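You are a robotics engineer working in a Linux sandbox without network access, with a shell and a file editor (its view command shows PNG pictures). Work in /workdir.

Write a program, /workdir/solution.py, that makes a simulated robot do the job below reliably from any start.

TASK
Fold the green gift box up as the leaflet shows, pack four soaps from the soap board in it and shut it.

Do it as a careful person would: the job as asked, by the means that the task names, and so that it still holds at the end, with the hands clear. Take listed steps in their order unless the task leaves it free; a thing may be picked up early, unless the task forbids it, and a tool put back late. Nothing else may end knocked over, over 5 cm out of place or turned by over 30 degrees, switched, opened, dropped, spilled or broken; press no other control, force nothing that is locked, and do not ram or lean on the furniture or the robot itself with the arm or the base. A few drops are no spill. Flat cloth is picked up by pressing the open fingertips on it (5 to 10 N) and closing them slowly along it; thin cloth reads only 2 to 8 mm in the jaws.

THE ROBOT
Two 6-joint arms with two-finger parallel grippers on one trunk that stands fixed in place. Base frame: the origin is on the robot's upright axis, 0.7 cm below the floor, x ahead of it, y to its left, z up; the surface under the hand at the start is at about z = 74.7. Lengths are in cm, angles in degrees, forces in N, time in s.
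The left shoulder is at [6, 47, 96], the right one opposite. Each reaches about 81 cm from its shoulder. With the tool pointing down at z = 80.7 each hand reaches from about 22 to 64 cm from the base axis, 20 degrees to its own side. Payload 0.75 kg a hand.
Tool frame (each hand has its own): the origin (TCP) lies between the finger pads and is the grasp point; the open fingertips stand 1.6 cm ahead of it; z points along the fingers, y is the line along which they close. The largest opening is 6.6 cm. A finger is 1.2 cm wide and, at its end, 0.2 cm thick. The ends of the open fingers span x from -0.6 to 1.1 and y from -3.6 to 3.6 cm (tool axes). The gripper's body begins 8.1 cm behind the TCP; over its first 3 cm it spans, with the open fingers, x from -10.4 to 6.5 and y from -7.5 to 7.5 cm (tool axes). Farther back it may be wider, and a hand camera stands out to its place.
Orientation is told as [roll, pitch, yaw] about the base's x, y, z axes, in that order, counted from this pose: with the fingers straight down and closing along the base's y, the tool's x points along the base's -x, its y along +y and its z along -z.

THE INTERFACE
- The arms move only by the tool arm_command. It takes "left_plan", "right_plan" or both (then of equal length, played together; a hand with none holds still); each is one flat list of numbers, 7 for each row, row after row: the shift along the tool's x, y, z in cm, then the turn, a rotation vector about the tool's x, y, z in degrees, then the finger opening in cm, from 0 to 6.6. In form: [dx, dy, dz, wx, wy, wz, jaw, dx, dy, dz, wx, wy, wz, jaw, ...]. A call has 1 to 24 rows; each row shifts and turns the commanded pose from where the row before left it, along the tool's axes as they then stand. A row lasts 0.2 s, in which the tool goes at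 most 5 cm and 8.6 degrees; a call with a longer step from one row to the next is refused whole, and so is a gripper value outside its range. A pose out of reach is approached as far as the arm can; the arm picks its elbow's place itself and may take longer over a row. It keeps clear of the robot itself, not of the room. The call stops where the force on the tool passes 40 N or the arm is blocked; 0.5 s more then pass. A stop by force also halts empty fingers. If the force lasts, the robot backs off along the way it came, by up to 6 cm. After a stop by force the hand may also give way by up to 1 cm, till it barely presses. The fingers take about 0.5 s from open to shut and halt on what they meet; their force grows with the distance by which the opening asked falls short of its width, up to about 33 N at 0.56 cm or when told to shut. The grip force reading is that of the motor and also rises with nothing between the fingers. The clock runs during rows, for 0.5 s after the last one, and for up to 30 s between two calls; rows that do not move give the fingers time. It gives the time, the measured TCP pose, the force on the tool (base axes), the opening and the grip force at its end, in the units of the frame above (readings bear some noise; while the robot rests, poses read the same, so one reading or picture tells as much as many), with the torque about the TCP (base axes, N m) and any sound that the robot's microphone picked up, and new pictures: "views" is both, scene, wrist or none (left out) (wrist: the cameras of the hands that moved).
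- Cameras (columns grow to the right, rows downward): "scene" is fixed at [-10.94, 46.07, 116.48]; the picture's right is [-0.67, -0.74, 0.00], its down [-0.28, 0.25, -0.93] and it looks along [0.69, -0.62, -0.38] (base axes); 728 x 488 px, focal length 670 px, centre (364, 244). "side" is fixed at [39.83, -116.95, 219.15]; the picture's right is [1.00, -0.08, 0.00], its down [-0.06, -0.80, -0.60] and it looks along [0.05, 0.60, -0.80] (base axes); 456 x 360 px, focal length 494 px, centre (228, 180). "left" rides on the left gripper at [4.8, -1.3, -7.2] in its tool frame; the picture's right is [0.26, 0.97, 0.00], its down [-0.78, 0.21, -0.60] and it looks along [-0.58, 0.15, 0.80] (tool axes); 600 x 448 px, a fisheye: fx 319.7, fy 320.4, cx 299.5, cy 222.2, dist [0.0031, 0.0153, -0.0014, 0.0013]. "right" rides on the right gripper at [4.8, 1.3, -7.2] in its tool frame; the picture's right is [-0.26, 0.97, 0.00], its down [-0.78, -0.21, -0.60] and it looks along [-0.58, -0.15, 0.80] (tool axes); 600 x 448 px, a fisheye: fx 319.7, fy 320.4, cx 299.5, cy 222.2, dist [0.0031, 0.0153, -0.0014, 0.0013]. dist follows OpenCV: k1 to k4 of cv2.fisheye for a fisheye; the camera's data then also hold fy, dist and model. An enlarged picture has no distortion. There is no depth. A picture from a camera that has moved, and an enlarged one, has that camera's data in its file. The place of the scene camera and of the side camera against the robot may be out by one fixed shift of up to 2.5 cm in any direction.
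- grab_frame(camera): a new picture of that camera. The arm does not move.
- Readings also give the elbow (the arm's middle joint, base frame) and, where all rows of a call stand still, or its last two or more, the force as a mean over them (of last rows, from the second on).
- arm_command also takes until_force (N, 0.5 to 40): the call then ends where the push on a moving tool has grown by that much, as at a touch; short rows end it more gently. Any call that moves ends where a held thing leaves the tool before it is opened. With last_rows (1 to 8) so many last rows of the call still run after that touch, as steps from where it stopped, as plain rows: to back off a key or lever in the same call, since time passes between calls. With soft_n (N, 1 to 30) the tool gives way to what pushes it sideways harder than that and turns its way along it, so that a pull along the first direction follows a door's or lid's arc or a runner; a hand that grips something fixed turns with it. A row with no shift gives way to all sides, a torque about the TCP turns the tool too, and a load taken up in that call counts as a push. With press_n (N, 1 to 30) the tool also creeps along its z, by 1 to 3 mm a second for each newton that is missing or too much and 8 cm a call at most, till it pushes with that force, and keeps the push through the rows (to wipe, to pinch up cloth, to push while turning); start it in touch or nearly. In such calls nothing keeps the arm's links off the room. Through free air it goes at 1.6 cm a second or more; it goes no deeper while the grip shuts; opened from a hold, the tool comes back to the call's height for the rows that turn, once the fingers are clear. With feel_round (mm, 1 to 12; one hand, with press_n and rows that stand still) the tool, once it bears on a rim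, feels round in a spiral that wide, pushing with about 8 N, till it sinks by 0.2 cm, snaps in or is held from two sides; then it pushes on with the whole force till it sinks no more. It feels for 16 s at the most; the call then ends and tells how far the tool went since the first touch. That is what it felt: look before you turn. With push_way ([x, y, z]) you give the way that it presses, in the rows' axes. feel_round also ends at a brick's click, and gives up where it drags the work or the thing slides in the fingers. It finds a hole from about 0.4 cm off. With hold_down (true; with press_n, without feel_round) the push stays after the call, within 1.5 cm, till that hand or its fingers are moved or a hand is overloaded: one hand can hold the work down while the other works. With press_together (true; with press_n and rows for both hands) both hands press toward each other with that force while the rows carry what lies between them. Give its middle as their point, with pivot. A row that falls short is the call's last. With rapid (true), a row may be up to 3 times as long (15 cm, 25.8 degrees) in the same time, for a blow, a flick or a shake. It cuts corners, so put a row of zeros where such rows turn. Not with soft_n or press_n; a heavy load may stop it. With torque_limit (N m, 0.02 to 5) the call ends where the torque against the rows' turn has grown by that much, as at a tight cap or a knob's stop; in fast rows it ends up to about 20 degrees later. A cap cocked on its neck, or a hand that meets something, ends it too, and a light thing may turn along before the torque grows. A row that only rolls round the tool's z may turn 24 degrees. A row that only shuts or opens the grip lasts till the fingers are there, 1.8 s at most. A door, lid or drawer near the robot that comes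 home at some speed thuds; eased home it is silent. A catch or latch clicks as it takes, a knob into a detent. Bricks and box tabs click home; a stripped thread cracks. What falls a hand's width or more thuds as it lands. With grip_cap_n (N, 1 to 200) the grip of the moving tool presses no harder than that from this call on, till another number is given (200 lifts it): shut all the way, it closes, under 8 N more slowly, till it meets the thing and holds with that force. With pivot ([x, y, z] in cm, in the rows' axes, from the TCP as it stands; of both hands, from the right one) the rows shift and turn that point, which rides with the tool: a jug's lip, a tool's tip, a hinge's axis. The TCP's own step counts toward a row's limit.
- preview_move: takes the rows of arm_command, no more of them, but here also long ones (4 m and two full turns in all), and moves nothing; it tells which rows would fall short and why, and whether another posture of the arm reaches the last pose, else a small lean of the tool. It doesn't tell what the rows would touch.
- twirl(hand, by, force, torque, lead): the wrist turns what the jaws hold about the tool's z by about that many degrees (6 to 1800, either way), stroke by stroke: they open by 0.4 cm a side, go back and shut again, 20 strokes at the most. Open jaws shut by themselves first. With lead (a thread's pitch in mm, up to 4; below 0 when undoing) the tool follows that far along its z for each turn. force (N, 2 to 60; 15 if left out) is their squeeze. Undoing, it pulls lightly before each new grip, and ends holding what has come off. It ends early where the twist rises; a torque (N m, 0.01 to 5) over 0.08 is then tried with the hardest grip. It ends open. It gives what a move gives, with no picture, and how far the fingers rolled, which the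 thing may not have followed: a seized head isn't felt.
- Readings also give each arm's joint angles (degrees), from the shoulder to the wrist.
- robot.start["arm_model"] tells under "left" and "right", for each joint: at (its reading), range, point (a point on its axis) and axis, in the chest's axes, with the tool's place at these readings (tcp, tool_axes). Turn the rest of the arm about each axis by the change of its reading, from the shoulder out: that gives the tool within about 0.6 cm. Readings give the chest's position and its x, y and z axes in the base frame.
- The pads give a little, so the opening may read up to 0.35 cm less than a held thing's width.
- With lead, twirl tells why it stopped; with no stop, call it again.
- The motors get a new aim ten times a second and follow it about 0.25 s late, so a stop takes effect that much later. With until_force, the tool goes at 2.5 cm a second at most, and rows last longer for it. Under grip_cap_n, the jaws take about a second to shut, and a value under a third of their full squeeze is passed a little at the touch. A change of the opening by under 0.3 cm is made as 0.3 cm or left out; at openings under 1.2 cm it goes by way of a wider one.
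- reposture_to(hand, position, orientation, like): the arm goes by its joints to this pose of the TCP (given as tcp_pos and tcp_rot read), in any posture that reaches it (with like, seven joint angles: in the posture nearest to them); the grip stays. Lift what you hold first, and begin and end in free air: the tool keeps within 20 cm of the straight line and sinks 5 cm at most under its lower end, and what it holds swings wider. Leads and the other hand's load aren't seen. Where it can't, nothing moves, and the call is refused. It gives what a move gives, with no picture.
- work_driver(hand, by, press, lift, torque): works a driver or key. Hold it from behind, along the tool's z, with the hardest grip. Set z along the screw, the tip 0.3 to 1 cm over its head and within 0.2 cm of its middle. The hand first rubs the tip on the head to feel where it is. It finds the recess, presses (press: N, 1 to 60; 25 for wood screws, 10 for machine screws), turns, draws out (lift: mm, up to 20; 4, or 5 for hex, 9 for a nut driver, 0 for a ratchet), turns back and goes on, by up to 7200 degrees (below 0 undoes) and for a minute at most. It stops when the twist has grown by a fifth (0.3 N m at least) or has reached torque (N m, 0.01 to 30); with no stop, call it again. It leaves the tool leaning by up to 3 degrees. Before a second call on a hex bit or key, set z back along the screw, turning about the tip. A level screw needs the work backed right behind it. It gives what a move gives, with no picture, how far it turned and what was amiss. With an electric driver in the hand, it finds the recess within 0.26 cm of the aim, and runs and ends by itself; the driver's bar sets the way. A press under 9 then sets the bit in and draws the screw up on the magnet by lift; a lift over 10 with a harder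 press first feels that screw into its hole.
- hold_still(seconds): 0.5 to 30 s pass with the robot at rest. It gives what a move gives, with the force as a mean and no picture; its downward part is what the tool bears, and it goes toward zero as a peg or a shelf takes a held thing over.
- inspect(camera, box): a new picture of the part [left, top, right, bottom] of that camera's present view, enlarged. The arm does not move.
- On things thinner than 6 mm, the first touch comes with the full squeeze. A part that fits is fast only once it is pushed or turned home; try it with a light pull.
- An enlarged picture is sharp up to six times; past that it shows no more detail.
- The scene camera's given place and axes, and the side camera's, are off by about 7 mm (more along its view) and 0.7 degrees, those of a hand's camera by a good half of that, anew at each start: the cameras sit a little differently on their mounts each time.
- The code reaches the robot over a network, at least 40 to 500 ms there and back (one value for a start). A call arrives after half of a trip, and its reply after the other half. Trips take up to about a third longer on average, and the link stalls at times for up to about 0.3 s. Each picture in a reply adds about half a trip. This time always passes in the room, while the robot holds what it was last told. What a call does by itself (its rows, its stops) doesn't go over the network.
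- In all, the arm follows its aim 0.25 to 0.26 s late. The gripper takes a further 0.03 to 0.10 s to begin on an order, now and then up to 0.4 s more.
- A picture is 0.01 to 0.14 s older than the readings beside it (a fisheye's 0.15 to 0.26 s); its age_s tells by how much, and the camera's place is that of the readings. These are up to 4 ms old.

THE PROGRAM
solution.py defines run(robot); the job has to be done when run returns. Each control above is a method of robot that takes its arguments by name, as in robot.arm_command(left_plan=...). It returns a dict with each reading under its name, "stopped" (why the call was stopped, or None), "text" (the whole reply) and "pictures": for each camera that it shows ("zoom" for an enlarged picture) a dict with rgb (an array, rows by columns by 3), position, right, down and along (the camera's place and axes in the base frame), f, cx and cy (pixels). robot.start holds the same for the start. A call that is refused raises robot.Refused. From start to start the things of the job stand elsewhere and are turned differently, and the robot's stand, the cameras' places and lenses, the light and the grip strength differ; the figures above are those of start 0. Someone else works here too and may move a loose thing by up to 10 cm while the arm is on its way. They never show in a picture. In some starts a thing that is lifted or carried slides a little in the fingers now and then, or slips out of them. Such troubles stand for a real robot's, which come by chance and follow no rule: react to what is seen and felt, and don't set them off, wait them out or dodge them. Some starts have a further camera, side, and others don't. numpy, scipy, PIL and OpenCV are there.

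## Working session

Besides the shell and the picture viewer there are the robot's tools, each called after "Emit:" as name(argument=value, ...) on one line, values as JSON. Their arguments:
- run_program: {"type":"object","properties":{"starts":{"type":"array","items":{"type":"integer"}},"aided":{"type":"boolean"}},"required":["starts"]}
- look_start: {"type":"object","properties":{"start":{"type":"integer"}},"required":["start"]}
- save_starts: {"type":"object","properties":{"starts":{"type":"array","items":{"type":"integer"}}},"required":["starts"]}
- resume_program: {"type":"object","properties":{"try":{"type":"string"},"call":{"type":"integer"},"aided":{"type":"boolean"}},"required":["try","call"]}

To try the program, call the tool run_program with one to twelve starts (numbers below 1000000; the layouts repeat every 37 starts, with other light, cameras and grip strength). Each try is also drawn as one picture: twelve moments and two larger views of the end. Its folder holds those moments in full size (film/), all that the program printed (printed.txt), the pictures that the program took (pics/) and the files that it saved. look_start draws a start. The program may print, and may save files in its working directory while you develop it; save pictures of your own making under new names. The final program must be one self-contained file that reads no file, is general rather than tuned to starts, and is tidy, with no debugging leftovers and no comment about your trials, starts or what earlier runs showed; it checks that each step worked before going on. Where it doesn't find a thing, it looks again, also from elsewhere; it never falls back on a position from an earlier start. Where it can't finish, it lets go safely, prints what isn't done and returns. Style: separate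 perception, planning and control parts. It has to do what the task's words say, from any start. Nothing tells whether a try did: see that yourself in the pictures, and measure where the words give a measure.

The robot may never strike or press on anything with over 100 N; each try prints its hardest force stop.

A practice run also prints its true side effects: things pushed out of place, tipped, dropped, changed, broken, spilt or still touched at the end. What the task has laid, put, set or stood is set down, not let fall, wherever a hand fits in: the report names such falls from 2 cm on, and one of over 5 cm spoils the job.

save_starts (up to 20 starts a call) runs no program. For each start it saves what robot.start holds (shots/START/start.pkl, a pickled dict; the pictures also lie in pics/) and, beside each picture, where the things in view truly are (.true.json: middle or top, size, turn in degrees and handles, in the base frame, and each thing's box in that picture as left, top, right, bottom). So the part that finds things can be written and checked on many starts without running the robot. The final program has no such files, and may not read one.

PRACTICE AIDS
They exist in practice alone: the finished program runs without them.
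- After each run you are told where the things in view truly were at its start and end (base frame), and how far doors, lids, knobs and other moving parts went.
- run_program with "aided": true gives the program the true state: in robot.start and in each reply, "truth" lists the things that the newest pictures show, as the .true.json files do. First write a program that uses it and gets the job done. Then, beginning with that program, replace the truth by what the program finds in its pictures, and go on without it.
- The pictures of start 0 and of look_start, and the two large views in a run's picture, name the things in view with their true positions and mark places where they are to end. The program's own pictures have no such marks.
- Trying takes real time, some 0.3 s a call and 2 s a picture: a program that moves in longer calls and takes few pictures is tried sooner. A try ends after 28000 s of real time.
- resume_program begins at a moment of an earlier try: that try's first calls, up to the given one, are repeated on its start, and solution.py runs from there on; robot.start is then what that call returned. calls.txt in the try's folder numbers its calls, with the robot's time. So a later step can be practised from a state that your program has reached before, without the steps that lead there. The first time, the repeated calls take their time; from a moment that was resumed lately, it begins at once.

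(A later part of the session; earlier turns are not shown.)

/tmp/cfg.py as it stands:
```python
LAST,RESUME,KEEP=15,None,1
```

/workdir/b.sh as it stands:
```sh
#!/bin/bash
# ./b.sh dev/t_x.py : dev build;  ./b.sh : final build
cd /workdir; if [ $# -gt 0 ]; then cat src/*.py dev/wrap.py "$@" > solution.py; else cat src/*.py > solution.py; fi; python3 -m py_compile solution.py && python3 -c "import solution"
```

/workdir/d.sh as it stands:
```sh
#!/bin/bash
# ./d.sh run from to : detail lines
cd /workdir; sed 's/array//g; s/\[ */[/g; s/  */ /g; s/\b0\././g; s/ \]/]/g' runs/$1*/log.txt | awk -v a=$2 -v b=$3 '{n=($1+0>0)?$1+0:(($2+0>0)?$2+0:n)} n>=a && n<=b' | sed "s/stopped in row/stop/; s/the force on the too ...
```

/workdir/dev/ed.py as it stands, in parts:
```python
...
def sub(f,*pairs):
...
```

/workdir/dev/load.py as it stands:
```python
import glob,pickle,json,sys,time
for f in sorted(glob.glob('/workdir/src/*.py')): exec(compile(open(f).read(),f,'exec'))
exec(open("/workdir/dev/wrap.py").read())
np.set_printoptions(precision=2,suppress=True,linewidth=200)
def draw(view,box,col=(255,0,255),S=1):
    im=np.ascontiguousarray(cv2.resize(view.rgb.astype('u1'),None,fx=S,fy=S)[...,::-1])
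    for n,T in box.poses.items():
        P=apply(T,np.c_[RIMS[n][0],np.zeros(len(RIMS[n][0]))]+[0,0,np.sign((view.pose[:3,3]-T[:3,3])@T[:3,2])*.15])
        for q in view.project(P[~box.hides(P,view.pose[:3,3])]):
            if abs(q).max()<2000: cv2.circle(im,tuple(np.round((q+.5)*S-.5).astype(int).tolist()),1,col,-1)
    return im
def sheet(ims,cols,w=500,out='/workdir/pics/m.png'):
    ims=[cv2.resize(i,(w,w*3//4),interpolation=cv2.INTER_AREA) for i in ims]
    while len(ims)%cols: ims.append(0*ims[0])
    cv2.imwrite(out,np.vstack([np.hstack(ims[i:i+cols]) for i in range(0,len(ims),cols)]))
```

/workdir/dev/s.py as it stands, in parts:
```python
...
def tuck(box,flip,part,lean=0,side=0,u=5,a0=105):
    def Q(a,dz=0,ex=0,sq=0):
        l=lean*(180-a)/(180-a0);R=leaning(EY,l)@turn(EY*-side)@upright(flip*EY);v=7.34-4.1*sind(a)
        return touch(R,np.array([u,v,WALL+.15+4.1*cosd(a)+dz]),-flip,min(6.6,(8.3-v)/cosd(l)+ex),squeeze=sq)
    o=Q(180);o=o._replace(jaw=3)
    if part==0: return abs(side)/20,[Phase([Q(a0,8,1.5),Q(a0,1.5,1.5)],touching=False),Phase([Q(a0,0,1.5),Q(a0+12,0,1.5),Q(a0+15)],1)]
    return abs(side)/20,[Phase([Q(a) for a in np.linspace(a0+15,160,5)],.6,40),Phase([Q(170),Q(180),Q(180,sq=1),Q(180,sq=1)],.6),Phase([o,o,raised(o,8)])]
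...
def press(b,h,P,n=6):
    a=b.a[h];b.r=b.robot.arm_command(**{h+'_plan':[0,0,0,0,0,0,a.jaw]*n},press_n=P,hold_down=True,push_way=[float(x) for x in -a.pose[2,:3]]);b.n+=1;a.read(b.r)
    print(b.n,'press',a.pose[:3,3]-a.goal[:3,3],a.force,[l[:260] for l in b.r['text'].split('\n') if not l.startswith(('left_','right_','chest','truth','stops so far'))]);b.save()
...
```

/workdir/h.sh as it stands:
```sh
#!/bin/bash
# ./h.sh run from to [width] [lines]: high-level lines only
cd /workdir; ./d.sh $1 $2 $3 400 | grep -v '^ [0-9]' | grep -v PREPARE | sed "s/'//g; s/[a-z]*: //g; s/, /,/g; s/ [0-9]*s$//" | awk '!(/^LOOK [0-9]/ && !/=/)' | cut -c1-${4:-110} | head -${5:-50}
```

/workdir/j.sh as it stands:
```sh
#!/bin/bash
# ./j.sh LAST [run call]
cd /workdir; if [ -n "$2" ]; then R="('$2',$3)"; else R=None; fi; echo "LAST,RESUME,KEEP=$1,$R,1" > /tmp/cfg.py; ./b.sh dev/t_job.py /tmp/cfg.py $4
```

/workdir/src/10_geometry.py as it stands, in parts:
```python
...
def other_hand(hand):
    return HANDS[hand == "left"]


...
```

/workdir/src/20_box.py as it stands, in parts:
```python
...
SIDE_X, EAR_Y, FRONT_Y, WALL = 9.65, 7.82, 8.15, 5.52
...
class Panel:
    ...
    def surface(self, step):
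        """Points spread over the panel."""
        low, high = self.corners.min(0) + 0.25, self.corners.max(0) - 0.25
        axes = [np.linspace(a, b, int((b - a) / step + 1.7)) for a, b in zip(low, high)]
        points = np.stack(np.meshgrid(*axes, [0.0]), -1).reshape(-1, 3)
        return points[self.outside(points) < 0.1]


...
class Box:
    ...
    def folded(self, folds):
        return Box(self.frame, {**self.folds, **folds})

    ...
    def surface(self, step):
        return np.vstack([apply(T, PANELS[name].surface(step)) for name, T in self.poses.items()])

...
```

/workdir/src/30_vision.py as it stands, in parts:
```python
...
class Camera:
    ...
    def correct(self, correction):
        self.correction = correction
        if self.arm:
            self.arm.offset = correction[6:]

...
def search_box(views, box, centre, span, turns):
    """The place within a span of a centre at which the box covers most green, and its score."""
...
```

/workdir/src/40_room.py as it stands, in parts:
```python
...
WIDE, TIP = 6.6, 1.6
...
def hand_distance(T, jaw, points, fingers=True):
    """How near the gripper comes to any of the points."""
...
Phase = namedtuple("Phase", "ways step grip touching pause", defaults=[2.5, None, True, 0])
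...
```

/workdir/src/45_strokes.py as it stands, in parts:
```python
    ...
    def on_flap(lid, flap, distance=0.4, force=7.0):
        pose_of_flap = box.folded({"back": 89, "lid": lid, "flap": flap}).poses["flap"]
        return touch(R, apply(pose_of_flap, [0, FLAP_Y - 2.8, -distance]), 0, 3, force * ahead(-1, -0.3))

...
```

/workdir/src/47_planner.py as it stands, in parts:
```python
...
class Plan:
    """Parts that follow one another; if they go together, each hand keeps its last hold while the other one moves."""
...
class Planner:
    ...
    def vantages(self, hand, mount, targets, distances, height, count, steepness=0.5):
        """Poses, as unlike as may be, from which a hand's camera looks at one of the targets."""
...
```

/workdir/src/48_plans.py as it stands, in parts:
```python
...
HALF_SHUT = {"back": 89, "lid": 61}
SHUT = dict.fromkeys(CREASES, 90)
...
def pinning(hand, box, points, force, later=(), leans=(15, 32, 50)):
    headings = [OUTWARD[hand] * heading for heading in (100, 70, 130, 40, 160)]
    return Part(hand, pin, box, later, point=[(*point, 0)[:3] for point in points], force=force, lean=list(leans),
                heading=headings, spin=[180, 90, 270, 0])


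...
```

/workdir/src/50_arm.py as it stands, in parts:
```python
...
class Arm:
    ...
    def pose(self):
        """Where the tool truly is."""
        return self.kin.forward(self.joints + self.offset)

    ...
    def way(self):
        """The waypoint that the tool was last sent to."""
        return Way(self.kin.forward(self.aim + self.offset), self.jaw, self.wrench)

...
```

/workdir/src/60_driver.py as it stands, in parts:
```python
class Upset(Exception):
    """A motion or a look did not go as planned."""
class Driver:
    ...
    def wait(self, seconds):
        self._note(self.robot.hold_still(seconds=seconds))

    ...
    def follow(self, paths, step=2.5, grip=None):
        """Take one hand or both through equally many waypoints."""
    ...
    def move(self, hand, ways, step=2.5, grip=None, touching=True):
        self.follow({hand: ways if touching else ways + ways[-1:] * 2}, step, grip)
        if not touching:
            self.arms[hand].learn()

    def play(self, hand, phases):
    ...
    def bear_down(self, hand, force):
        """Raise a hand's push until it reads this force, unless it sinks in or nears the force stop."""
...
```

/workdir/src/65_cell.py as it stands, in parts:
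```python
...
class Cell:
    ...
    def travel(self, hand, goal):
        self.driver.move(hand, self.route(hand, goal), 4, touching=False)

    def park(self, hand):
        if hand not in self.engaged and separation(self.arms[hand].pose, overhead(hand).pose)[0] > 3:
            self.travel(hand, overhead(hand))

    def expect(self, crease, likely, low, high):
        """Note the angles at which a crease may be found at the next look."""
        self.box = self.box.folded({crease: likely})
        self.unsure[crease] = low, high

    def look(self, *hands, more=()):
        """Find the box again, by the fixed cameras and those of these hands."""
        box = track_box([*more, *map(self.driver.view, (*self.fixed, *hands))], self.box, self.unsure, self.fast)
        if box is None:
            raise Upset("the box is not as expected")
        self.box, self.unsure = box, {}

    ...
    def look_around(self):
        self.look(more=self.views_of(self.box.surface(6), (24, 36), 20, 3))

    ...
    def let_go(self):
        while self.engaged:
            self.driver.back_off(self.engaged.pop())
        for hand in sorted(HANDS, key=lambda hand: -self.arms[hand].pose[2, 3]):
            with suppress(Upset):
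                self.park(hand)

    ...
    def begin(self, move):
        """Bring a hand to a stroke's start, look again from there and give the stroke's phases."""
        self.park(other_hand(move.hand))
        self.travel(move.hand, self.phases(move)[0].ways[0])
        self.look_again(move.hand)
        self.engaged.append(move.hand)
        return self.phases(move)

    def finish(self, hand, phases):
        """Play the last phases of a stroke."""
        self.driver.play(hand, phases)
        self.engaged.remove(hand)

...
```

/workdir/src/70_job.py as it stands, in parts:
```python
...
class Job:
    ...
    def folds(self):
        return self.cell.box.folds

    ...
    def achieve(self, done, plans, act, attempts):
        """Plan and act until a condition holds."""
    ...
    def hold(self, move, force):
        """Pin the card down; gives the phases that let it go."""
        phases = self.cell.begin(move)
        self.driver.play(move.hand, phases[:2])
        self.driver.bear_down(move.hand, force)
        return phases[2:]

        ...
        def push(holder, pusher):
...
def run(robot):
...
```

```bash
cd /workdir && sed -n '150,336p' src/30_vision.py; cat dev/look.py; ./h.sh 077_start8 1150 1240 200 12
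```

```text
RIMS = {name: panel.rim(0.5) for name, panel in PANELS.items()}
RIM_CREASES = np.vstack([np.tile([c in lineage(name) for c in CREASES], (len(RIMS[name][0]), 1)) for name in PANELS])


def find_steps(view, pixels, ways, reach):
    """How far along each way from each pixel the green ends, where it clearly does."""
    along = np.arange(-reach - 2.5, reach + 2.6, 0.5)
    rgb = view.colours(pixels[:, None] + ways[:, None] * along[:, None])
    green, excess = is_green(rgb), rgb[..., 1] - rgb[..., 0]
    beyond = rgb[:, 10:]
    plain = ~green[:, 10:] & (~is_dark(beyond) | (beyond[..., 0] > 1.35 * beyond[..., 2] + 3))
    drop = (excess[:, 4:-6] - excess[:, 6:-4]) * (green[:, :-10] & plain)
    along = along[5:-5]
    peak = np.clip((drop * (1 - 0.5 * np.abs(along) / reach)).argmax(1), 1, len(along) - 2)
    before, at, after = (drop[np.arange(len(peak)), peak + k] for k in (-1, 0, 1))
    found = (at > 3) & (at >= np.maximum(before, after)) & (np.minimum(before, after) > 0)
    return along[peak] + 0.25 * (before - after) / np.minimum(before - 2 * at + after, -1e-6), found


def find_edges(view, box, reach, wanted):
    """The wanted rim points near which the view shows an edge: index, place, miss (pixels) and its slope."""
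    eye = view.pose[:3, 3]
    points, outward, tangents = [], [], []
    for name, T in box.poses.items():
        places, normals = RIMS[name]
        face = np.sign((eye - T[:3, 3]) @ T[:3, 2]) * CARD / 2
        points.append(apply(T, np.c_[places, np.full(len(places), face)]))
        outward.append(normals @ T[:3, :2].T)
        tangents.append(np.cross(T[:3, 2], outward[-1]))
    points, outward, tangents = (np.vstack(a)[wanted] for a in (points, outward, tangents))
    pixels = view.project(points)
    motion = np.stack([view.project(points + 0.01 * e) - pixels for e in np.eye(3)], -1) / 0.01
    ways = unit(np.einsum("nij,nj->ni", motion, tangents))[:, ::-1] * [1, -1]
    slopes = np.einsum("ni,nij->nj", ways, motion)
    facing = (slopes * outward).sum(1)
    ways, slopes = ways * np.sign(facing)[:, None], slopes * np.sign(facing)[:, None]
    misses, found = find_steps(view, pixels, ways, reach)
    found &= view.shows(pixels) & (np.abs(facing) > 1.5) & ~box.hides(points, eye)
    return np.flatnonzero(wanted)[found], points[found], misses[found], slopes[found]


def box_sensitivity(box, index, points, slopes):
    """How the misses of rim points change with the box's place, its yaw and its creases."""
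    pivots = [(box.frame[:3, 3], EZ)]
    pivots += [(apply(box.poses[c], PANELS[c].pivot), box.poses[c][:3, :3] @ PANELS[c].axis) for c in CREASES]
    turning = np.radians(np.array([np.cross(points - pivot, slopes) @ axis for pivot, axis in pivots]).T)
    turning[:, 1:] *= RIM_CREASES[index]
    return np.c_[slopes, turning]


def rims_beyond(creases):
    return RIM_CREASES[:, [c in creases for c in CREASES]].any(1)


def fit_box(views, box, reaches, loose=None, ignored=(), height_doubt=1e-3):
    """Fit the box's edges and the cameras' corrections to the views.

    loose tells by how many degrees creases may be off; panels beyond the ignored creases
    are left out. Gives the box and the number of edge points that agree with it.
    """
    cameras = list({id(v.camera): v.camera for v in views}.values())
    first = np.r_[box.frame[:3, 3], yaw_of(box.frame), [box.folds[c] for c in CREASES]]
    doubt = np.r_[1.5, 1.5, height_doubt, 6, [(loose or {}).get(c, 1e-3) for c in CREASES]]
    count = len(first)
    state = np.r_[first, np.ravel([c.correction for c in cameras])]
    first = np.r_[first, np.ravel([c.usual for c in cameras])]
    doubt = np.r_[doubt, np.ravel([c.doubt for c in cameras])]
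    for reach in reaches:
        normal, pull, support = np.diag(doubt ** -2.0), (first - state) / doubt ** 2, 0
        for view in views:
            scale = reach if view.camera.arm else max(2.5, reach / 2)
            index, points, misses, slopes = find_edges(view, box, scale, ~rims_beyond(ignored))
            J = np.zeros((len(misses), len(state)))
            J[:, :count] = box_sensitivity(box, index, points, slopes)
            J[:, count + 12 * cameras.index(view.camera) + np.arange(12)] = view.sensitivity(points, slopes)
            weights = 1 / (1 + (4 * misses / scale) ** 2) ** 1.5 / (0.3 * scale) ** 2
            normal += J.T @ (J * weights[:, None])
            pull += J.T @ (misses * weights)
            support += int((np.abs(misses) < 1.5).sum())
        state = state + np.linalg.solve(normal, pull)
        box = Box(flat_pose(*state[:2], state[3], state[2]), dict(zip(CREASES, state[4:count])))
        for camera, correction in zip(cameras, state[count:].reshape(-1, 12)):
            camera.correct(correction)
    return box, support


OUTLINES = {name: panel.outline(1.5) for name, panel in PANELS.items()}


def silhouette(view, box, names=PANELS):
    mask = np.zeros(view.size[::-1], np.uint8)
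    for name in names:
        pixels = np.clip(view.project(apply(box.poses[name], OUTLINES[name])), -5000, 5000)
        cv2.fillPoly(mask, [np.round(pixels * 8).astype(np.int32)], 1, shift=3)
    return mask > 0


def green_votes(view):
    """1 where a view shows card, -1 for the table, -0.7 for other things and 0 where the robot may hide card."""
    image, patch = view.image, np.ones((5, 5), np.uint8)
    green = cv2.morphologyEx(is_green(image).astype(np.uint8), cv2.MORPH_CLOSE, patch)
    hidden = cv2.dilate(is_dark(image).astype(np.uint8), patch)
    return np.select([green > 0, hidden > 0, shows_wood(view)], [1, 0, -1], -0.7)


def cut_edge_shown(view, box, name):
    """How many rim points of a panel a view shows end on: as the brown of the cut, with green on either side."""
    eye, T, (places, normals) = view.pose[:3, 3], box.poses[name], RIMS[name]
    points, outward = places @ T[:3, :2].T + T[:3, 3], normals @ T[:3, :2].T
    rgb = view.colours(view.project(points[:, None] + np.outer([0, -0.5, 0.5], T[:3, 2])))
    brown = ((unit(eye - points) * outward).sum(1) > 0.6) & (rgb[:, 0, 0] > rgb[:, 0, 1])
    return (is_green(rgb[brown, 1:]).mean(1) ** 2) @ ~box.hides((points + 0.2 * outward)[brown], eye)


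def read_crease(votes, box, crease, low, high):
    """The box with that angle of one crease at which silhouette and edges agree best with the views."""
    moving = [name for name in PANELS if crease in lineage(name)]
    pivot, axis = apply(box.poses[crease], PANELS[crease].pivot), box.poses[crease][:3, :3] @ PANELS[crease].axis
    guesses = [box.folded({crease: angle}) for angle in np.arange(low, high + 1, 2.0)]
    scores = np.array([-abs(guess.folds[crease] - box.folds[crease]) / 20 for guess in guesses])
    for view, vote in votes.items():
        vote, scale = vote * ~silhouette(view, box, set(PANELS) - set(moving)), view.scale(pivot)
        for i, guess in enumerate(guesses):
            edges = find_edges(view, guess, max(1.5, 0.2 * scale), rims_beyond([crease]))[1]
            scores[i] += vote[silhouette(view, guess, moving)].sum() / scale ** 2
            scores[i] += 0.3 * (length(np.cross(edges - pivot, axis)) > 0.5).sum()
            scores[i] += 2 * sum(cut_edge_shown(view, guess, name) for name in moving)
    return guesses[scores.argmax()]


def agreement(votes, box):
    """How much the box's silhouettes and the patches of card that they touch have in common."""
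    common, either = 0, 100
    for view, vote in votes.items():
        mask, patches = silhouette(view, box), ndimage.label(vote > 0)[0]
        touched = np.isin(patches, np.unique(patches[mask])) & (vote > 0)
        common += (touched & mask).sum()
        either += (touched | mask & (vote == -1)).sum()
    return common / either


def disagrees(view, box):
    seen = green_votes(view)[silhouette(view, box)]
    return (seen == -1).sum() > 0.08 * (seen != 0).sum() + 300


def track_box(views, box, changed, fast):
    """Find the box again, or None. changed gives the range of each crease whose angle is open; the fast ones are known."""
    votes = {view: green_votes(view) for view in views}
    loose = {c: 2.5 for c in CREASES if c in changed or (box.folds[c] > 4 and c not in ("top", *fast))}
    for moved_far in (False, True):
        for view in views:
            view.camera.correct(view.camera.usual)
        guess = box
        if moved_far:
            guess, _ = search_box(views, box, box.frame[:3, 3], 16, np.arange(0, 360, 4))
        for _ in range(3):
            before = guess.frame
            guess, _ = fit_box(views, guess, (30, 18, 10, 6), ignored=changed)
            for crease in list(changed) * min(2, len(changed)):
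                guess = read_crease(votes, guess, crease, *changed[crease])
            guess, support = fit_box(views, guess, (8, 5, 3, 3), loose)
            if separation(before, guess.frame)[0] < 0.3:
                break
        if support >= 25 and agreement(votes, guess) > 0.9:
            return guess
    for view in views:
        view.camera.correct(view.camera.usual)
    return None


def find_blank(views, centre, span):
    """Find the flat blank and calibrate the cameras on it, or None. Its edges tell which way round it lies."""
    def calibrate(guess):
        for view in views:
            view.camera.correct(view.camera.usual)
        return fit_box(views, guess, (50, 40, 30, 20, 12, 8, 4, 3, 3), height_doubt=1.0)

    for _ in range(2):
        one, score = search_box(views, Box(np.eye(4)), centre, span, np.arange(0, 360, 4.0))
        balance_colours(views, one)
    if score < 0.5:
        return None
    other, _ = search_box(views, one, one.frame[:3, 3], 18, yaw_of(one.frame) + np.arange(168, 193, 4))
    return calibrate(max(one, other, key=lambda guess: calibrate(guess)[1]))[0]


exec(open('/workdir/dev/load.py').read())
# python3 dev/look.py RUN N [N..] [-o] [-w400]
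d=glob.glob('/workdir/runs/%s*'%sys.argv[1])[0];ims=[];w=500
for n in sys.argv[2:]:
    if n[:2]=='-w': w=int(n[2:])
    if n[0]=='-': continue
    V,before,box,F,folds=undump(d+'/look%04d.pkl'%int(n))
    ims+=[draw(v,box) if '-o' in sys.argv else np.ascontiguousarray(v.rgb.astype('u1')[...,::-1]) for v in V]
sheet(ims,min(3,len(ims)),w)
LOOK FAILED
LOOK 1169 [38.6 -15.5 1.4] [2.6 -3.9 16.3] ba=88(47) li=88(50) fl=90(53) w-=90(97)
LOOK FAILED
LOOK 1189 [38.6 -15.5 1.4] [2.6 -3.9 16.3] fr=90(90) to=90(81) in=90(98) ba=88(47) li=88(51) fl=90(53) s-=90(89) w-=90(97) e--=90(88) e-+=90(90) s+=90(89) w+=90(95) e+-=90(86) e++=90(90)
LOOK FAILED
LOOK 1212 [38.6 -15.5 1.4] [2.8 1.4 84.4] fr=90(90) to=90(81) in=90(98) ba=88(33) li=88(21) fl=90(64) s-=90(89) w-=90(96) e--=90(87) e-+=90(90) s+=90(89) w+=90(86) e+-=90(86) e++=90(90)
LOOK FAILED
LOOK 1235 [38.6 -15.5 1.4] [2.8 1.4 84.4] fr=90(90) to=90(81) in=90(98) ba=88(33) li=88(21) fl=90(64) s-=90(89) w-=90(96) e--=90(87) e-+=90(90) s+=90(89) w+=90(86) e+-=90(86) e++=90(90)
FAILED 1235 f.cell.recover()
 ~~~~~~~~~~~~~~~~~^^
 File "solution.py",line 2336,in <lambda>
 old = getattr(cls,name); setattr(cls,name,lambda s,*a,**f(old,s,*a,**k))
```

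```bash
cd /workdir && cat dev/ed.py; for s in 2 3 8 10 13 16 18; do awk '/^STEP 9/{f=1} /^STEP 10/{f=0} f&&/^LOOK.*fl=/' runs/077_start$s/log.txt | sed 's/.*fl=/fl=/; s/ .*//' | tr '\n' ' '; echo " <- $s"; done; sed -n '60,136p' src/40_room.py
```

```text
import glob
def sub(f,*pairs):
    f=(glob.glob('/workdir/src/%s*'%f) or ['/workdir/'+f])[0];s=open(f).read()
    for a,b in zip(pairs[::2],pairs[1::2]):
        if isinstance(a,tuple):
            i=s.index(a[0]);j=s.index(a[1],i+1) if a[1] else len(s);s=s[:i]+b+s[j:]
        else:
            assert s.count(a)==1,(f,a,s.count(a));s=s.replace(a,b)
    open(f,'w').write(s)
fl=23(22) fl=39(39) fl=61(60)  <- 2
fl=24(23) fl=44(43) fl=52(52)  <- 3
fl=12(11) fl=30(29) fl=54(52)  <- 8
fl=7(6) fl=25(24) fl=45(45) fl=55(54)  <- 10
fl=6(5) fl=24(24) fl=40(40) fl=55(55)  <- 13
fl=19(18) fl=39(38) fl=59(58)  <- 16
fl=6(6) fl=22(23) fl=36(36) fl=58(57)  <- 18
def moved(T, way):
    return Way(T @ way.pose, way.jaw, (way.wrench.reshape(2, 3) @ T[:3, :3].T).ravel())


def placed_phases(T, phases):
    return [phase._replace(ways=[moved(T, way) for way in phase.ways]) for phase in phases]


def between(a, b, t):
    return Way(blend(a.pose, b.pose, t), a.jaw + (b.jaw - a.jaw) * t, a.wrench + (b.wrench - a.wrench) * t)


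def raised(way, height):
    return Way(shift(z=height) @ way.pose, way.jaw)


def pushing(way, force):
    return way._replace(wrench=way.wrench + np.r_[force, 0, 0, 0])


def withdrawn(way, distance):
    return Way(way.pose @ shift(z=-distance), way.jaw)


def upright(closing):
    """The tool pointing down, with its fingers closing along a level direction."""
    return np.c_[np.cross(closing, -EZ), closing, -EZ]


def leaning(towards, angle):
    """The turn that tips the wrist towards a level direction."""
    return turn(np.cross(EZ, unit(towards)) * angle)


def depth_within(mask):
    return np.where(mask, ndimage.distance_transform_edt(mask) - 0.5, 0.5 - ndimage.distance_transform_edt(~mask))


class Room:
    """The table, and how far each point is from the things on it and from the robot's trunk."""

    def __init__(self, table, top, heights):
        self.table, self.corner = table, MAP_CORNER + EZ * table
        x, y, z = np.indices(MAP_SHAPE) + self.corner[:, None, None, None]
        trunk = (x < TRUNK_X) & (z > table + 2.5) & (z < TRUNK_Z) | (np.hypot(x - 6, np.abs(y) - 47) < 11)
        self.distances = depth_within(~trunk & (z - table > heights[..., None] - 0.5))
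        self.depths = depth_within(top)

    def _cells(self, points):
        return tuple(np.moveaxis(np.clip(points - self.corner + 0.5, 0, np.subtract(MAP_SHAPE, 1)).astype(int), -1, 0))

    def clearance(self, points):
        return self.distances[self._cells(points)]

    def support(self, points):
        """How far points lie inside the table's edge."""
        return self.depths[self._cells(points)[:2]]

    def spare(self, kin, poses, jaw, fingers=True, push=0.0):
        """The room that an arm has at each pose, in cm; below 0 it cannot be there.

        A push is made by aiming deeper, and that aim has to be clear of the trunk as well.
        """
        q, reach = kin.postures(poses)
        joints = np.minimum(q - kin.limits[:, 0], kin.limits[:, 1] - q).min(-1)
        room = np.min([reach - 0.8, (joints - 6) / 4, (q[:, 4] - 12) / 4], 0)
        reached = room > -1
        points = apply_each(poses[reached], hand_points(jaw))
        housing, tips = points[:, -len(HOUSING_POINTS):], points[:, [0, len(FINGER.corners)]]
        footing = np.where(tips[..., 2] < self.table + 0.7, self.support(tips) - 1, 9)
        trunk = np.maximum(housing[..., 0] - TRUNK_X - 0.05 * push, housing[..., 2] - TRUNK_Z - 0.3 * push)
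        room[reached] = np.minimum(room[reached], trunk.min(-1) if push else 9)
        room[reached] = np.min([room[reached], footing.min(-1), 4 * (housing[..., 2].min(-1) - self.table - 0.5),
                                self.clearance(points if fingers else housing).min(-1) - 0.3], 0)
        return room
```

```bash
cd /workdir && python3 - <<'P'
import sys; sys.path.insert(0,'dev')
from ed import sub
sub('45', '''Phase([way(89, a) for a in (62, 67, 73, 73)], 0.5),''', '''Phase([way(89, a) for a in (62, 67, 73, 78)], 0.5),''',
'''    def on_flap(lid, flap, distance=0.4, force=7.0):''','''    def on_flap(lid, flap, distance=0.4, force=7.0):
        radius = np.interp(lid, [68, 76], [3.5, 2.8])''',
'FLAP_Y - 2.8, -distance','FLAP_Y - radius, -distance')
sub('65', '''    def route(self, hand, goal):
        other = self.arms[other_hand(hand)]
        things = np.vstack([self.box.surface(1.5), hand_skin''','''    def card(self):
        """Points wherever there may be card."""
        guesses = [{c: low + (high - low) * t for c, (low, high) in self.unsure.items()} for t in np.linspace(0, 1, 9)]
        return np.vstack([self.box.surface(1.5), *[self.box.folded(folds).surface(2.5) for folds in guesses if folds]])

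    def route(self, hand, goal):
        other = self.arms[other_hand(hand)]
        things = np.vstack([self.card(), hand_skin''',
'''self.driver.cameras[hand].mount, targets, *wishes):''','''self.driver.cameras[hand].mount, self.card(), targets, *wishes):''')
sub('47','''    def vantages(self, hand, mount, targets, distances''','''    def vantages(self, hand, mount, things, targets, distances''',
'''        poses, q = poses[good], q[good] *''','''        good[good] = [hand_distance(T, WIDE, things) > 3 for T in poses[good]]
        poses, q = poses[good], q[good] *''')
sub('30','''    for moved_far in (False, True):
        for view in views:
            view.camera.correct(view.camera.usual)
        guess = box
        if moved_far:
            guess, _ = search_box(views, box, box.frame''','''    halfway = box.folded({crease: np.mean(span) for crease, span in changed.items()})
    for moved_far, guess in product((False, True), [box, halfway] if changed else [box]):
        for view in views:
            view.camera.correct(view.camera.usual)
        if moved_far:
            guess, _ = search_box(views, guess, box.frame''')
sub('70', ('    def shut_lid(self):','def run(robot)'), '''    def tuck_lid(self, holder, push, cup, tuck, press):
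        """Bring the lid over, lead its flap in behind the front wall and press it down."""
        cell, driver = self.cell, self.driver
        release = self.hold(holder, 15)
        if self.folds["lid"] < 16:
            phases = cell.begin(push)
            cell.expect("back", 45, 20, 90)
            cell.expect("lid", 24, 0, 60)
            cell.finish(push.hand, phases)
            cell.look(push.hand)
        try:
            cupping = cell.begin(cup)
            driver.play(cup.hand, cupping[:2])
            cell.box = cell.box.folded(HALF_SHUT)
            cell.expect("lid", 61, 40, 76)
            cell.finish(holder.hand, release)
            tucking = cell.begin(tuck)
            driver.play(tuck.hand, tucking[:2])
            driver.follow({tuck.hand: tucking[2].ways, cup.hand: cupping[2].ways}, 0.4)
            caught = cell.arms[tuck.hand].height_above_way() > 1.2
            cell.finish(tuck.hand, tucking[3:])
            if caught:
                raise Upset("the flap has caught on the front wall")
            driver.play(cup.hand, cupping[3:4])
            cell.box = cell.box.folded(SHUT)
            release = self.hold(press)
            driver.wait(8)
            cell.finish(cup.hand, cupping[4:])
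            cell.park(cup.hand)
            cell.finish(press.hand, release)
        finally:
            for crease, least in (("back", 25), ("lid", 9), ("flap", 20)):
                cell.expect(crease, 88, least, 93)
        cell.let_go()
        cell.look_around()

    def shut_lid(self):
        def press_home(press):
            release = self.hold(press)
            self.driver.wait(15)
            self.cell.finish(press.hand, release)
            self.cell.expect("lid", 88, 50, 93)
            self.cell.look_around()

        def closure():
            return min(self.folds["back"], self.folds["lid"])

        self.achieve(lambda: closure() > 72, lid_plans, self.tuck_lid, 5)
        self.achieve(lambda: closure() > 84, closing_plans, press_home, 3)


''',
'''    def hold(self, move, force):
        """Pin the card down; gives the phases that let it go."""
        phases = self.cell.begin(move)
        self.driver.play(move.hand, phases[:2])
        self.driver.bear_down(move.hand, force)
''','''    def hold(self, move, force=None):
        """Pin the card down; gives the phases that let it go."""
        phases = self.cell.begin(move)
        self.driver.play(move.hand, phases[:2])
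        if force:
            self.driver.bear_down(move.hand, force)
''',
'''        arm = self.cell.arms[hand]
        self.cell.travel(hand, above)''','''        self.cell.travel(hand, above)''',
'if arm.pose[2, 3] > held.pose[2, 3] + 1.3:','if self.cell.arms[hand].height_above_way() > 1.3:')
sub('48','''                 pinning("left", box.folded(SHUT), [(0, 5.5, WALL)], 2, leans=(30, 45)))]''','''                 lid_pressing(box))]


def closing_plans(box):
    return [Plan(lid_pressing(box))]''',
'''def lid_plans(box):''','''def lid_pressing(box):
    return pinning("left", box.folded(SHUT), [(0, 5.5, WALL)], 2, leans=(30, 45))


def lid_plans(box):''')
P
cat src/50_arm.py; ./h.sh 077_start9 740 1500 190 40 | grep -v "^BEGIN\|^LOOK\|^SOAP "
```

```text
# ======================================================================================
# Control: the arms
# ======================================================================================

MOST_ROWS = 24


class Arm:
    """Turns true tool poses into rows, allowing for encoder offsets, sag and friction.

    A joint trails its command by a fixed play against its last motion. A Kalman filter
    learns that play, the sag and the error of the assumed commanded pose from free moves.
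    """

    PLAY = np.array([0.2, 1.15, 0.3, 0.13, 0.32, 0.25])
    SAG = np.array([0.0, 0.55, 0.3, 0.0, 0.0, 0.0])
    STIFFNESS = np.array([2.5, 7.0, 4.5, 1.2, 2.0, 0.6])
    NOISE = np.array([0.07, 0.17, 0.17, 0.12, 0.17, 0.2])

    def __init__(self, start, hand):
        self.hand = hand
        self.kin = Kinematics(start, hand)
        self.offset = np.zeros(6)
        self.read(start)
        self.aim = self.joints.copy()
        self.jaw = float(np.clip(self.gap, 0, WIDE))
        self.heading, self.wrench = np.zeros(6), np.zeros(6)
        self.commanded = self.kin.forward(self.joints - self.SAG)
        self.anchor = self.commanded[:3, 3].copy()
        self.trail = deque(maxlen=MOST_ROWS)
        self.state = np.r_[np.zeros(6), self.PLAY, self.SAG]
        self.spread = np.diag(np.r_[[0.2] * 6, self.PLAY * 0.25, 0.05, 0.3, 0.2, 0.1, 0.1, 0.1] ** 2)

    def read(self, reply):
        name = self.hand + "_"
        R = Rotation.from_euler("xyz", reply[name + "tcp_rot"], degrees=True).as_matrix() @ DOWN
        self.reading = pose(R, reply[name + "tcp_pos"])
        q = np.array(reply[name + "joint angles"])[Kinematics.JOINTS] * self.kin.sign
        J = self.kin.jacobian(q)[:3]
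        miss = self.reading[:3, 3] - self.kin.forward(q)[:3, 3]
        self.joints = q + J.T @ np.linalg.solve(J @ J.T + 0.01 * np.eye(3), miss)
        self.gap = reply[name + "finger_gap"]
        self.force = np.array(reply[name + "wrist_force"])

    @property
    def pose(self):
        """Where the tool truly is."""
        return self.kin.forward(self.joints + self.offset)

    @property
    def way(self):
        """The waypoint that the tool was last sent to."""
        return Way(self.kin.forward(self.aim + self.offset), self.jaw, self.wrench)

    def _lag_model(self, q):
        arm = self.kin.forward(q)[:3, 3] - self.anchor
        carry = np.eye(6)
        carry[:3, 3:] = np.radians(np.cross(np.eye(3), arm)).T
        J = self.kin.jacobian(q)
        to_joints = np.linalg.solve(J.T @ J + 1e-3 * np.eye(6), J.T)
        return np.c_[to_joints @ carry, -np.diag(self.heading), np.eye(6)]

    def row(self, way):
        """The row that truly brings the tool to a waypoint, pushing with its wrench (N, N cm)."""
        q, wrench = self.kin.solve(way.pose) - self.offset, way.wrench
        J = self.kin.jacobian(q)
        strain = (np.degrees(wrench[:3] @ J[:3]) + wrench[3:] @ J[3:]) / 100 / self.STIFFNESS
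        self.heading = np.clip(self.heading + (q - self.aim) / 0.12, -1, 1)
        self.heading = np.clip(self.heading + 2 * strain / (0.25 + 0.25 * self.PLAY), -1, 1)
        self.aim, self.jaw, self.wrench = q, float(np.clip(way.jaw, 0, WIDE)), wrench
        step = inverse(self.commanded) @ self.kin.forward(q + strain - self._lag_model(q) @ self.state)
        move, spin = step[:3, 3], turn_vector(step[:3, :3])
        move = move * min(1, 4.95 / (length(move) + 1e-9))
        spin = spin * min(1, 8.55 / (length(spin) + 1e-9))
        self.commanded = self.commanded @ pose(turn(spin), move)
        self.trail.append((self.commanded, self.aim, self.heading, self.jaw, self.wrench))
        return [float(x) for x in (*move, *spin, self.jaw)]

    def learn(self):
        """Update the lag model after a move that ended in free air."""
        H = self._lag_model(self.aim)
        noise = self.NOISE + self.PLAY * (1 - np.abs(self.heading))
        self.spread += np.diag(np.r_[[0] * 12, self.NOISE * 0.15] ** 2)
        expected = H @ self.spread @ H.T + np.diag(noise ** 2)
        gain, most = self.spread @ H.T @ np.linalg.inv(expected), 3.5 * np.sqrt(np.diag(expected))
        self.state += gain @ np.clip(self.joints - self.aim, -most, most)
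        self.spread -= gain @ H @ self.spread

    def fall_short(self, dropped):
        """Note that a row fell a little short and that so many after it were dropped."""
        self.commanded, self.aim, self.heading, self.jaw, self.wrench = self.trail[-1 - dropped]
        self.spread[:6, :6] += np.eye(6)

    def resynchronise(self):
        """After a stop the commanded pose is known only roughly: start from the readings."""
        self.aim = self.joints.copy()
        self.heading, self.wrench = np.zeros(6), np.zeros(6)
        self.state[:6] = 0
        self.commanded = self.kin.forward(self.joints - self.state[12:])
        self.anchor = self.commanded[:3, 3].copy()
        self.spread[:6, :] = self.spread[:, :6] = 0
        self.spread[:6, :6] = 4 * np.eye(6)


SOAPS 806 [8.6 25.8 .6 33.9][.3 -.2 -.1] [12.2 19.1 .6 30.5][.2 -.2 -.1] [17. 13.2 .6 35.][.1 -.3 -.1] [3.7 31.8 .6 31.5][.3 -.1 -.]
SLIDE [37.1 -5.8 73.4 -5.] [37.1 -17.8 73.4 -5.]
CARRY 818 left [51. 12. 74. 25.] [28. . 73. -150.] {-1,-12}
CARRY 834 right [28. . 73. -150.] [33. -21. 74. -4.] {-1,0}
CARRY 850 left [48. 19. 74. 29.] [28. . 73. -180.] {-1,0}
CARRY 868 right [28. . 73. -180.] [41. -15. 74. -4.] {-1,0}
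CARRY 884 left [44. 26. 74. 27.] [28. . 73. .] {1,0}
CARRY 900 right [28. . 73. .] [33. -15. 74. -3.] {1,0}
907 !! [stop 5 (right hand)the held thing left the tool
RECOVER 907 <run_path>.Uthe soap has slipped out
SOAPS 967 [4.1 2.6 .1 -.5][. -. -.] [-4.3 -3.3 .1 -.5][.1 .1 -.] [-9.9 16.9 -.2 4.2][.2 . .] [17. 24.6 .4 33.][.1 -. -.2]
CARRY 967 right [28. -. 73. 1.] [41. -21. 74. 177.] {1,0}
SOAPS 1022 [3.5 -3.2 .1 -.2][-.1 -.1 -.] [-4.3 -3.4 .1 -.3][-. . .] [4. 2.5 .1 -1.4][-.1 -.1 -.] [16.9 24.7 .5 34.2][.1 -. -.2]
SOAPS 1056 [4.1 2.5 .1 -.4][-. -.1 -.] [-4.2 -3.5 .1 -1.4][.1 -.1 -.] [3.6 -3.3 .1 -.2][. -.2 -.] [17. 24.7 .4 33.1][.2 -.1 -.2]
SOAPS 1100 [3.6 -3.1 .1 -.2][. -. .] [-4.3 -3.4 .1 -1.4][.1 .1 -.] [4. 2.6 .1 -.3][-.1 -. .] [16.8 24.7 .4 33.1][.1 -. -.2]
SOAPS 1140 [-4.3 -3.4 . -.3][.1 . -.1] [4.1 2.6 . -.3][-. -.1 -.1] [3.6 -3.1 . -.2][. -.1 -.1] [16.9 24.7 .3 34.2][.1 -. -.3]
SOAPS 1182 [3.6 -3.2 . .9][. -.1 -.1] [-4.3 -3.4 -. -.3][.1 . -.1] [4.1 2.5 . -1.4][. -.1 -.1] [16.9 24.7 .4 34.2][.1 . -.2]
SOAPS 1225 [3.6 -3.2 . -.2][.1 -.1 -.1] [4.1 2.5 . -.3][. -.1 -.1] [-4.3 -3.4 . -1.4][.1 . -.1] [16.9 24.7 .5 34.2][.2 -.1 -.2]
SOAPS 1264 [3.6 -3.1 .1 .8][. -.1 -.] [-4.2 -3.4 . -1.4][.1 . -.1] [4. 2.6 .1 -.4][-.1 -.1 -.] [16.9 24.7 .4 34.1][.1 -. -.2]
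SOAPS 1302 [-4.4 -3.4 . -.3][-. . -.1] [4. 2.5 . -1.3][-.1 -.1 -.1] [3.6 -3.2 .1 -.1][. -.1 -.] [16.9 24.7 .3 34.2][.2 -.1 -.3]
SOAPS 1343 [3.6 -3.2 .1 -.2][-. -.1 -.] [-4.3 -3.4 .1 -.3][-. . -.] [4. 2.6 .1 -1.4][-.1 -.1 -.] [16.9 24.6 .4 34.2][.1 -.1 -.2]
SOAPS 1387 [-4.2 -3.4 -. -1.4][.1 -.1 -.1] [4.1 2.5 . -.3][-. -.1 -.1] [3.7 -3.2 .1 -.2][.1 -.2 -.] [16.9 24.7 .4 34.7][.1 -.1 -.2]
SOAPS 1429 [-4.4 -3.4 .1 -.3][-. .1 -.] [3.5 -3.2 .1 -.1][. -. .] [4. 2.5 .1 -.3][-. -.1 .] [16.9 24.6 .5 34.2][.2 -.1 -.2]
FAILED 1429 Traceback (most recent call last):
 File "solution.py",line 2404,in run
 f(*args)
 ~^^^^^^^
 File "solution.py",line 2229,in pack
 self.achieve(done,packing_plans,act,12)
```

```bash
cd /workdir && python3 - <<'P'
import sys; sys.path.insert(0,'dev')
from ed import sub
sub('50','''    def _lag_model(self, q):''','''    def height_above_way(self):
        return self.pose[2, 3] - self.way.pose[2, 3]

    def _lag_model(self, q):''')
P
./j.sh 15 077_start2 1097; ls shots | tr '\n' ' '; cat dev/load.py dev/plan1.py; ls runs/*/cell.pkl | sed 's/.*start//; s/\/.*//' | sort -n | uniq | tr '\n' ' '
```

```text
0 1 10 11 12 13 14 15 16 17 18 19 2 20 21 22 23 24 25 26 27 28 29 3 30 31 32 33 34 35 36 37 38 39 4 5 6 7 8 9 import glob,pickle,json,sys,time
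for f in sorted(glob.glob('/workdir/src/*.py')): exec(compile(open(f).read(),f,'exec'))
exec(open("/workdir/dev/wrap.py").read())
np.set_printoptions(precision=2,suppress=True,linewidth=200)
def draw(view,box,col=(255,0,255),S=1):
    im=np.ascontiguousarray(cv2.resize(view.rgb.astype('u1'),None,fx=S,fy=S)[...,::-1])
    for n,T in box.poses.items():
        P=apply(T,np.c_[RIMS[n][0],np.zeros(len(RIMS[n][0]))]+[0,0,np.sign((view.pose[:3,3]-T[:3,3])@T[:3,2])*.15])
        for q in view.project(P[~box.hides(P,view.pose[:3,3])]):
            if abs(q).max()<2000: cv2.circle(im,tuple(np.round((q+.5)*S-.5).astype(int).tolist()),1,col,-1)
    return im
def sheet(ims,cols,w=500,out='/workdir/pics/m.png'):
    ims=[cv2.resize(i,(w,w*3//4),interpolation=cv2.INTER_AREA) for i in ims]
    while len(ims)%cols: ims.append(0*ims[0])
    cv2.imwrite(out,np.vstack([np.hstack(ims[i:i+cols]) for i in range(0,len(ims),cols)]))
exec(open('/workdir/dev/load.py').read())
def stages():
    for s in (1,-1):
        for a in (17,37,82): yield f'side{s}>{a}',lambda b:bend_plans(b,('side',s),172),{('side',s):a}
    for t in (1,-1):
        for s in (1,-1): yield f'ear{s},{t}',lambda b:ear_plans(b,('ear',s,t)),{('ear',s,t):86}
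    for a in (17,32): yield 'inner',lambda b:bend_plans(b,'inner',72),{'inner':a}
    yield 'front',front_plans,LOCKED
    for a in (17,37,60): yield f'flap>{a}',lambda b:bend_plans(b,'flap',114),{'flap':a}
    for s in (1,-1):
        for a in (18,39,88,95): yield f'wing{s}>{a}',lambda b:bend_plans(b,('wing',s),176),{('wing',s):a}
    yield 'raise',raise_plans,{'back':14}
    yield 'back',back_plans,{'back':45,'lid':2}
    if 'lid_plans' in globals():
        yield 'slots',packing_plans,{}
        yield 'lid',lid_plans,{}
def sim(c):
    P=c.planner;b=c.box;print(' start',xyy(b.frame)[[0,1,3]].round())
    for name,plans,after in stages():
        t0=time.time();pl=plans(b);o=[]
        for attempt in range(7):
            v,m=P.choose(pl,b.frame)
            if v>1-attempt/7: break
            best,path=P.station(pl,b)
            if best<v+.3 or len(path)<2: o.append('best%.1f'%best);break
            mv,fr=P.leg(b,path,drag_plans(b))
            if not mv: o.append(f'NOLEG{xyy(path[-1]).round()}');break
            b=b.placed(fr[-1]);o.append('+'.join(x.hand[0]+x.stroke.__name__[-3:] for x in mv)+str(xyy(b.frame)[[0,1,3]].round().astype(int)))
        if o or v<1 or '-v' in sys.argv: print('  ',name,'%.1f'%v,*o,'%.0fs'%(time.time()-t0),*([(x.hand[0],[y for k,y in x.choice.items() if k not in('states','name','top','force')]) for x in m] if '-v' in sys.argv else []),flush=True)
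        if name=='slots':
            S=sort_soaps(find_soaps(c.views,c.room,c.box),b,set())[1];t0=time.time()
            for k,(s,sl) in enumerate(zip(S,SLOTS)): print('    soap',xyy(s.frame).round(),*[(x.hand[0],xyy(x.place)[[0,1,3]].round().astype(int).tolist(),x.choice['lean']) for x in P.carries(s,sl,b,S[k+1:],[x.frame for x in S[:k]])],'%.0fs'%(time.time()-t0))
        b=b.folded(after)
if __name__=='__main__':
    for n in sys.argv[1:]:
        if n[0]!='-': c,F,truth=undump(sorted(glob.glob(f'runs/*_start{n}/cell.pkl'))[-1]);print(n,end='');c.chart(c.views);sim(c)
0 1 2 3 4 5 6 7 8 9 10 12 13 15 16 17 18 25 26 28 32 33 
```

Emit:
resume_program(try="077_start2", call=1097, aided=true)

```text
start 2: the program crashed; ended at 2259 s after 0 calls; force stops 1, the hardest at 40 N; side effects: none; picture: runs/078_start2/film.png
truly, at the start (base frame, cm): green gift box middle [47.7, -25.2, 74.8], turned 161.0 degrees; soap middle [46.4, 15.9, 76.5], turned -77.0 degrees; green gift box inside top [47.6, -25.4, 75.0], turned 161.0 degrees; soap middle [31.6, 12.7, 76.5], turned -76.0 degrees; soap middle [38.9, 15.1, 76.5], turned -81.0 degrees; soap middle [53.7, 18.3, 76.5], turned -80.0 degrees; soap board middle [42.7, 15.5, 75.1], turned -78.0 degrees; green gift box right front ear middle [39.5, -11.0, 74.8], turned to -0.0 degrees (shut 90.0, open 0.0); green gift box right side middle [36.0, -21.2, 74.8], turned to 0.0 degrees (shut 90.0, open 0.0); green gift box front wall middle [51.3, -14.9, 74.8], turned to -0.0 degrees (shut 90.0, open 0.0); green gift box inner wall middle [53.2, -9.1, 74.8], turned to -0.0 degrees (shut 90.0, open 0.0); green gift box right back ear middle [32.5, -31.3, 74.8], turned to 0.0 degrees (shut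 90.0, open 0.0); green gift box wall top middle [52.3, -12.0, 74.8], turned to -0.0 degrees (shut 90.0, open 0.0); green gift box back wall middle [44.1, -35.5, 74.8], turned to -0.0 degrees (shut 90.0, open 0.0); green gift box right lid wing middle [29.9, -42.0, 74.8], turned to 0.0 degrees (shut 90.0, open 0.0); green gift box left front ear middle [62.9, -19.1, 74.8], turned to -0.0 degrees (shut 90.0, open 0.0)
truly, at the end (base frame, cm): green gift box middle [42.5, -6.6, 74.8], turned 154.0 degrees; soap middle [44.8, -11.5, 76.0], turned 154.0 degrees; green gift box inside top [42.4, -6.8, 75.0], turned 154.0 degrees; soap middle [37.7, -8.0, 76.0], turned 154.0 degrees; soap middle [47.1, -6.1, 76.0], turned 154.0 degrees; soap middle [40.1, -2.8, 76.0], turned 153.0 degrees; green gift box right side middle [33.8, -2.3, 77.6], turned to 88.6 degrees (shut 90.0, open 0.0); green gift box right front ear middle [39.9, 3.4, 77.6], turned to 89.6 degrees (shut 90.0, open 0.0); green gift box right back ear middle [32.8, -10.9, 77.6], turned to 84.2 degrees (shut 90.0, open 0.0); green gift box wall top middle [46.0, 0.4, 80.4], turned to 76.6 degrees (shut 90.0, open 0.0); green gift box inner wall middle [45.8, 0.1, 77.8], turned to 102.4 degrees (shut 90.0, open 0.0); green gift box front wall middle [46.1, 0.7, 77.6], turned to 89.6 degrees (shut 90.0, open 0.0); green gift box back wall middle [37.9, -16.0, 76.4], turned to 34.8 degrees (shut 90.0, open 0.0); green gift box right lid wing middle [26.3, -18.9, 84.2], turned to 91.8 degrees (shut 90.0, open 0.0); green gift box left front ear middle [52.1, -2.6, 77.6], turned to 89.6 degrees (shut 90.0, open 0.0); green gift box left back ear middle [45.0, -16.9, 77.6], turned to 84.6 degrees (shut 90.0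, open 0.0)
truly, parts that move: green gift box right front ear turns from 90 (shut) to 0 (open) degrees: -0 at the start, -27.8 to 143 on the way, 89.6 at the end; green gift box right side turns from 90 (shut) to 0 (open) degrees: 0 at the start, 0 to 148.2 on the way, 88.6 at the end; green gift box front wall turns from 90 (shut) to 0 (open) degrees: -0 at the start, -1.3 to 90.5 on the way, 89.6 at the end; green gift box inner wall turns from 90 (shut) to 0 (open) degrees: -0 at the start, -0 to 125.9 on the way, 102.4 at the end; green gift box right back ear turns from 90 (shut) to 0 (open) degrees: 0 at the start, -27.9 to 147.4 on the way, 84.2 at the end; green gift box wall top turns from 90 (shut) to 0 (open) degrees: -0 at the start, -0.1 to 80.4 on the way, 76.6 at the end; green gift box back wall turns from 90 (shut) to 0 (open) degrees: -0 at the start, -1.8 to 86.6 on the way, 34.8 at the end; green gift box right lid wing turns from 90 (shut) to 0 (open) degrees: 0 at the start, 0 to 154.9 on the way, 91.8 at the end
Traceback (most recent call last):
  File "solution.py", line 2430, in run
    d = '/workdir/runs/' + RESUME[0]; JOB, STEP, HOME = undump(d + '/st%04d.pkl' % RESUME[1]); HOME = HOME or d; SPY.n = RESUME[1]
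                                                        ~~~~~~^^^^^^^^^^^^^^^^^^^^^^^^^^^^^^^
  File "solution.py", line 2327, in undump
    def undump(f): return _U(open(f, 'rb')).load()
                             ~~~~^^^^^^^^^
FileNotFoundError: [Errno 2] No such file or directory: '/workdir/runs/077_start2/st1097.pkl'
```

```bash
cd /workdir && grep -c height_above_way src/*.py | grep -v ':0'; ls runs/077_start8/st1* runs/077_start2/st1*; ./j.sh 15 077_start2 1069 && tail -1 solution.py
```

```text
src/50_arm.py:1
src/70_job.py:2
runs/077_start2/st1069.pkl
runs/077_start8/st1106.pkl
LAST,RESUME,KEEP=15,('077_start2',1069),1
```

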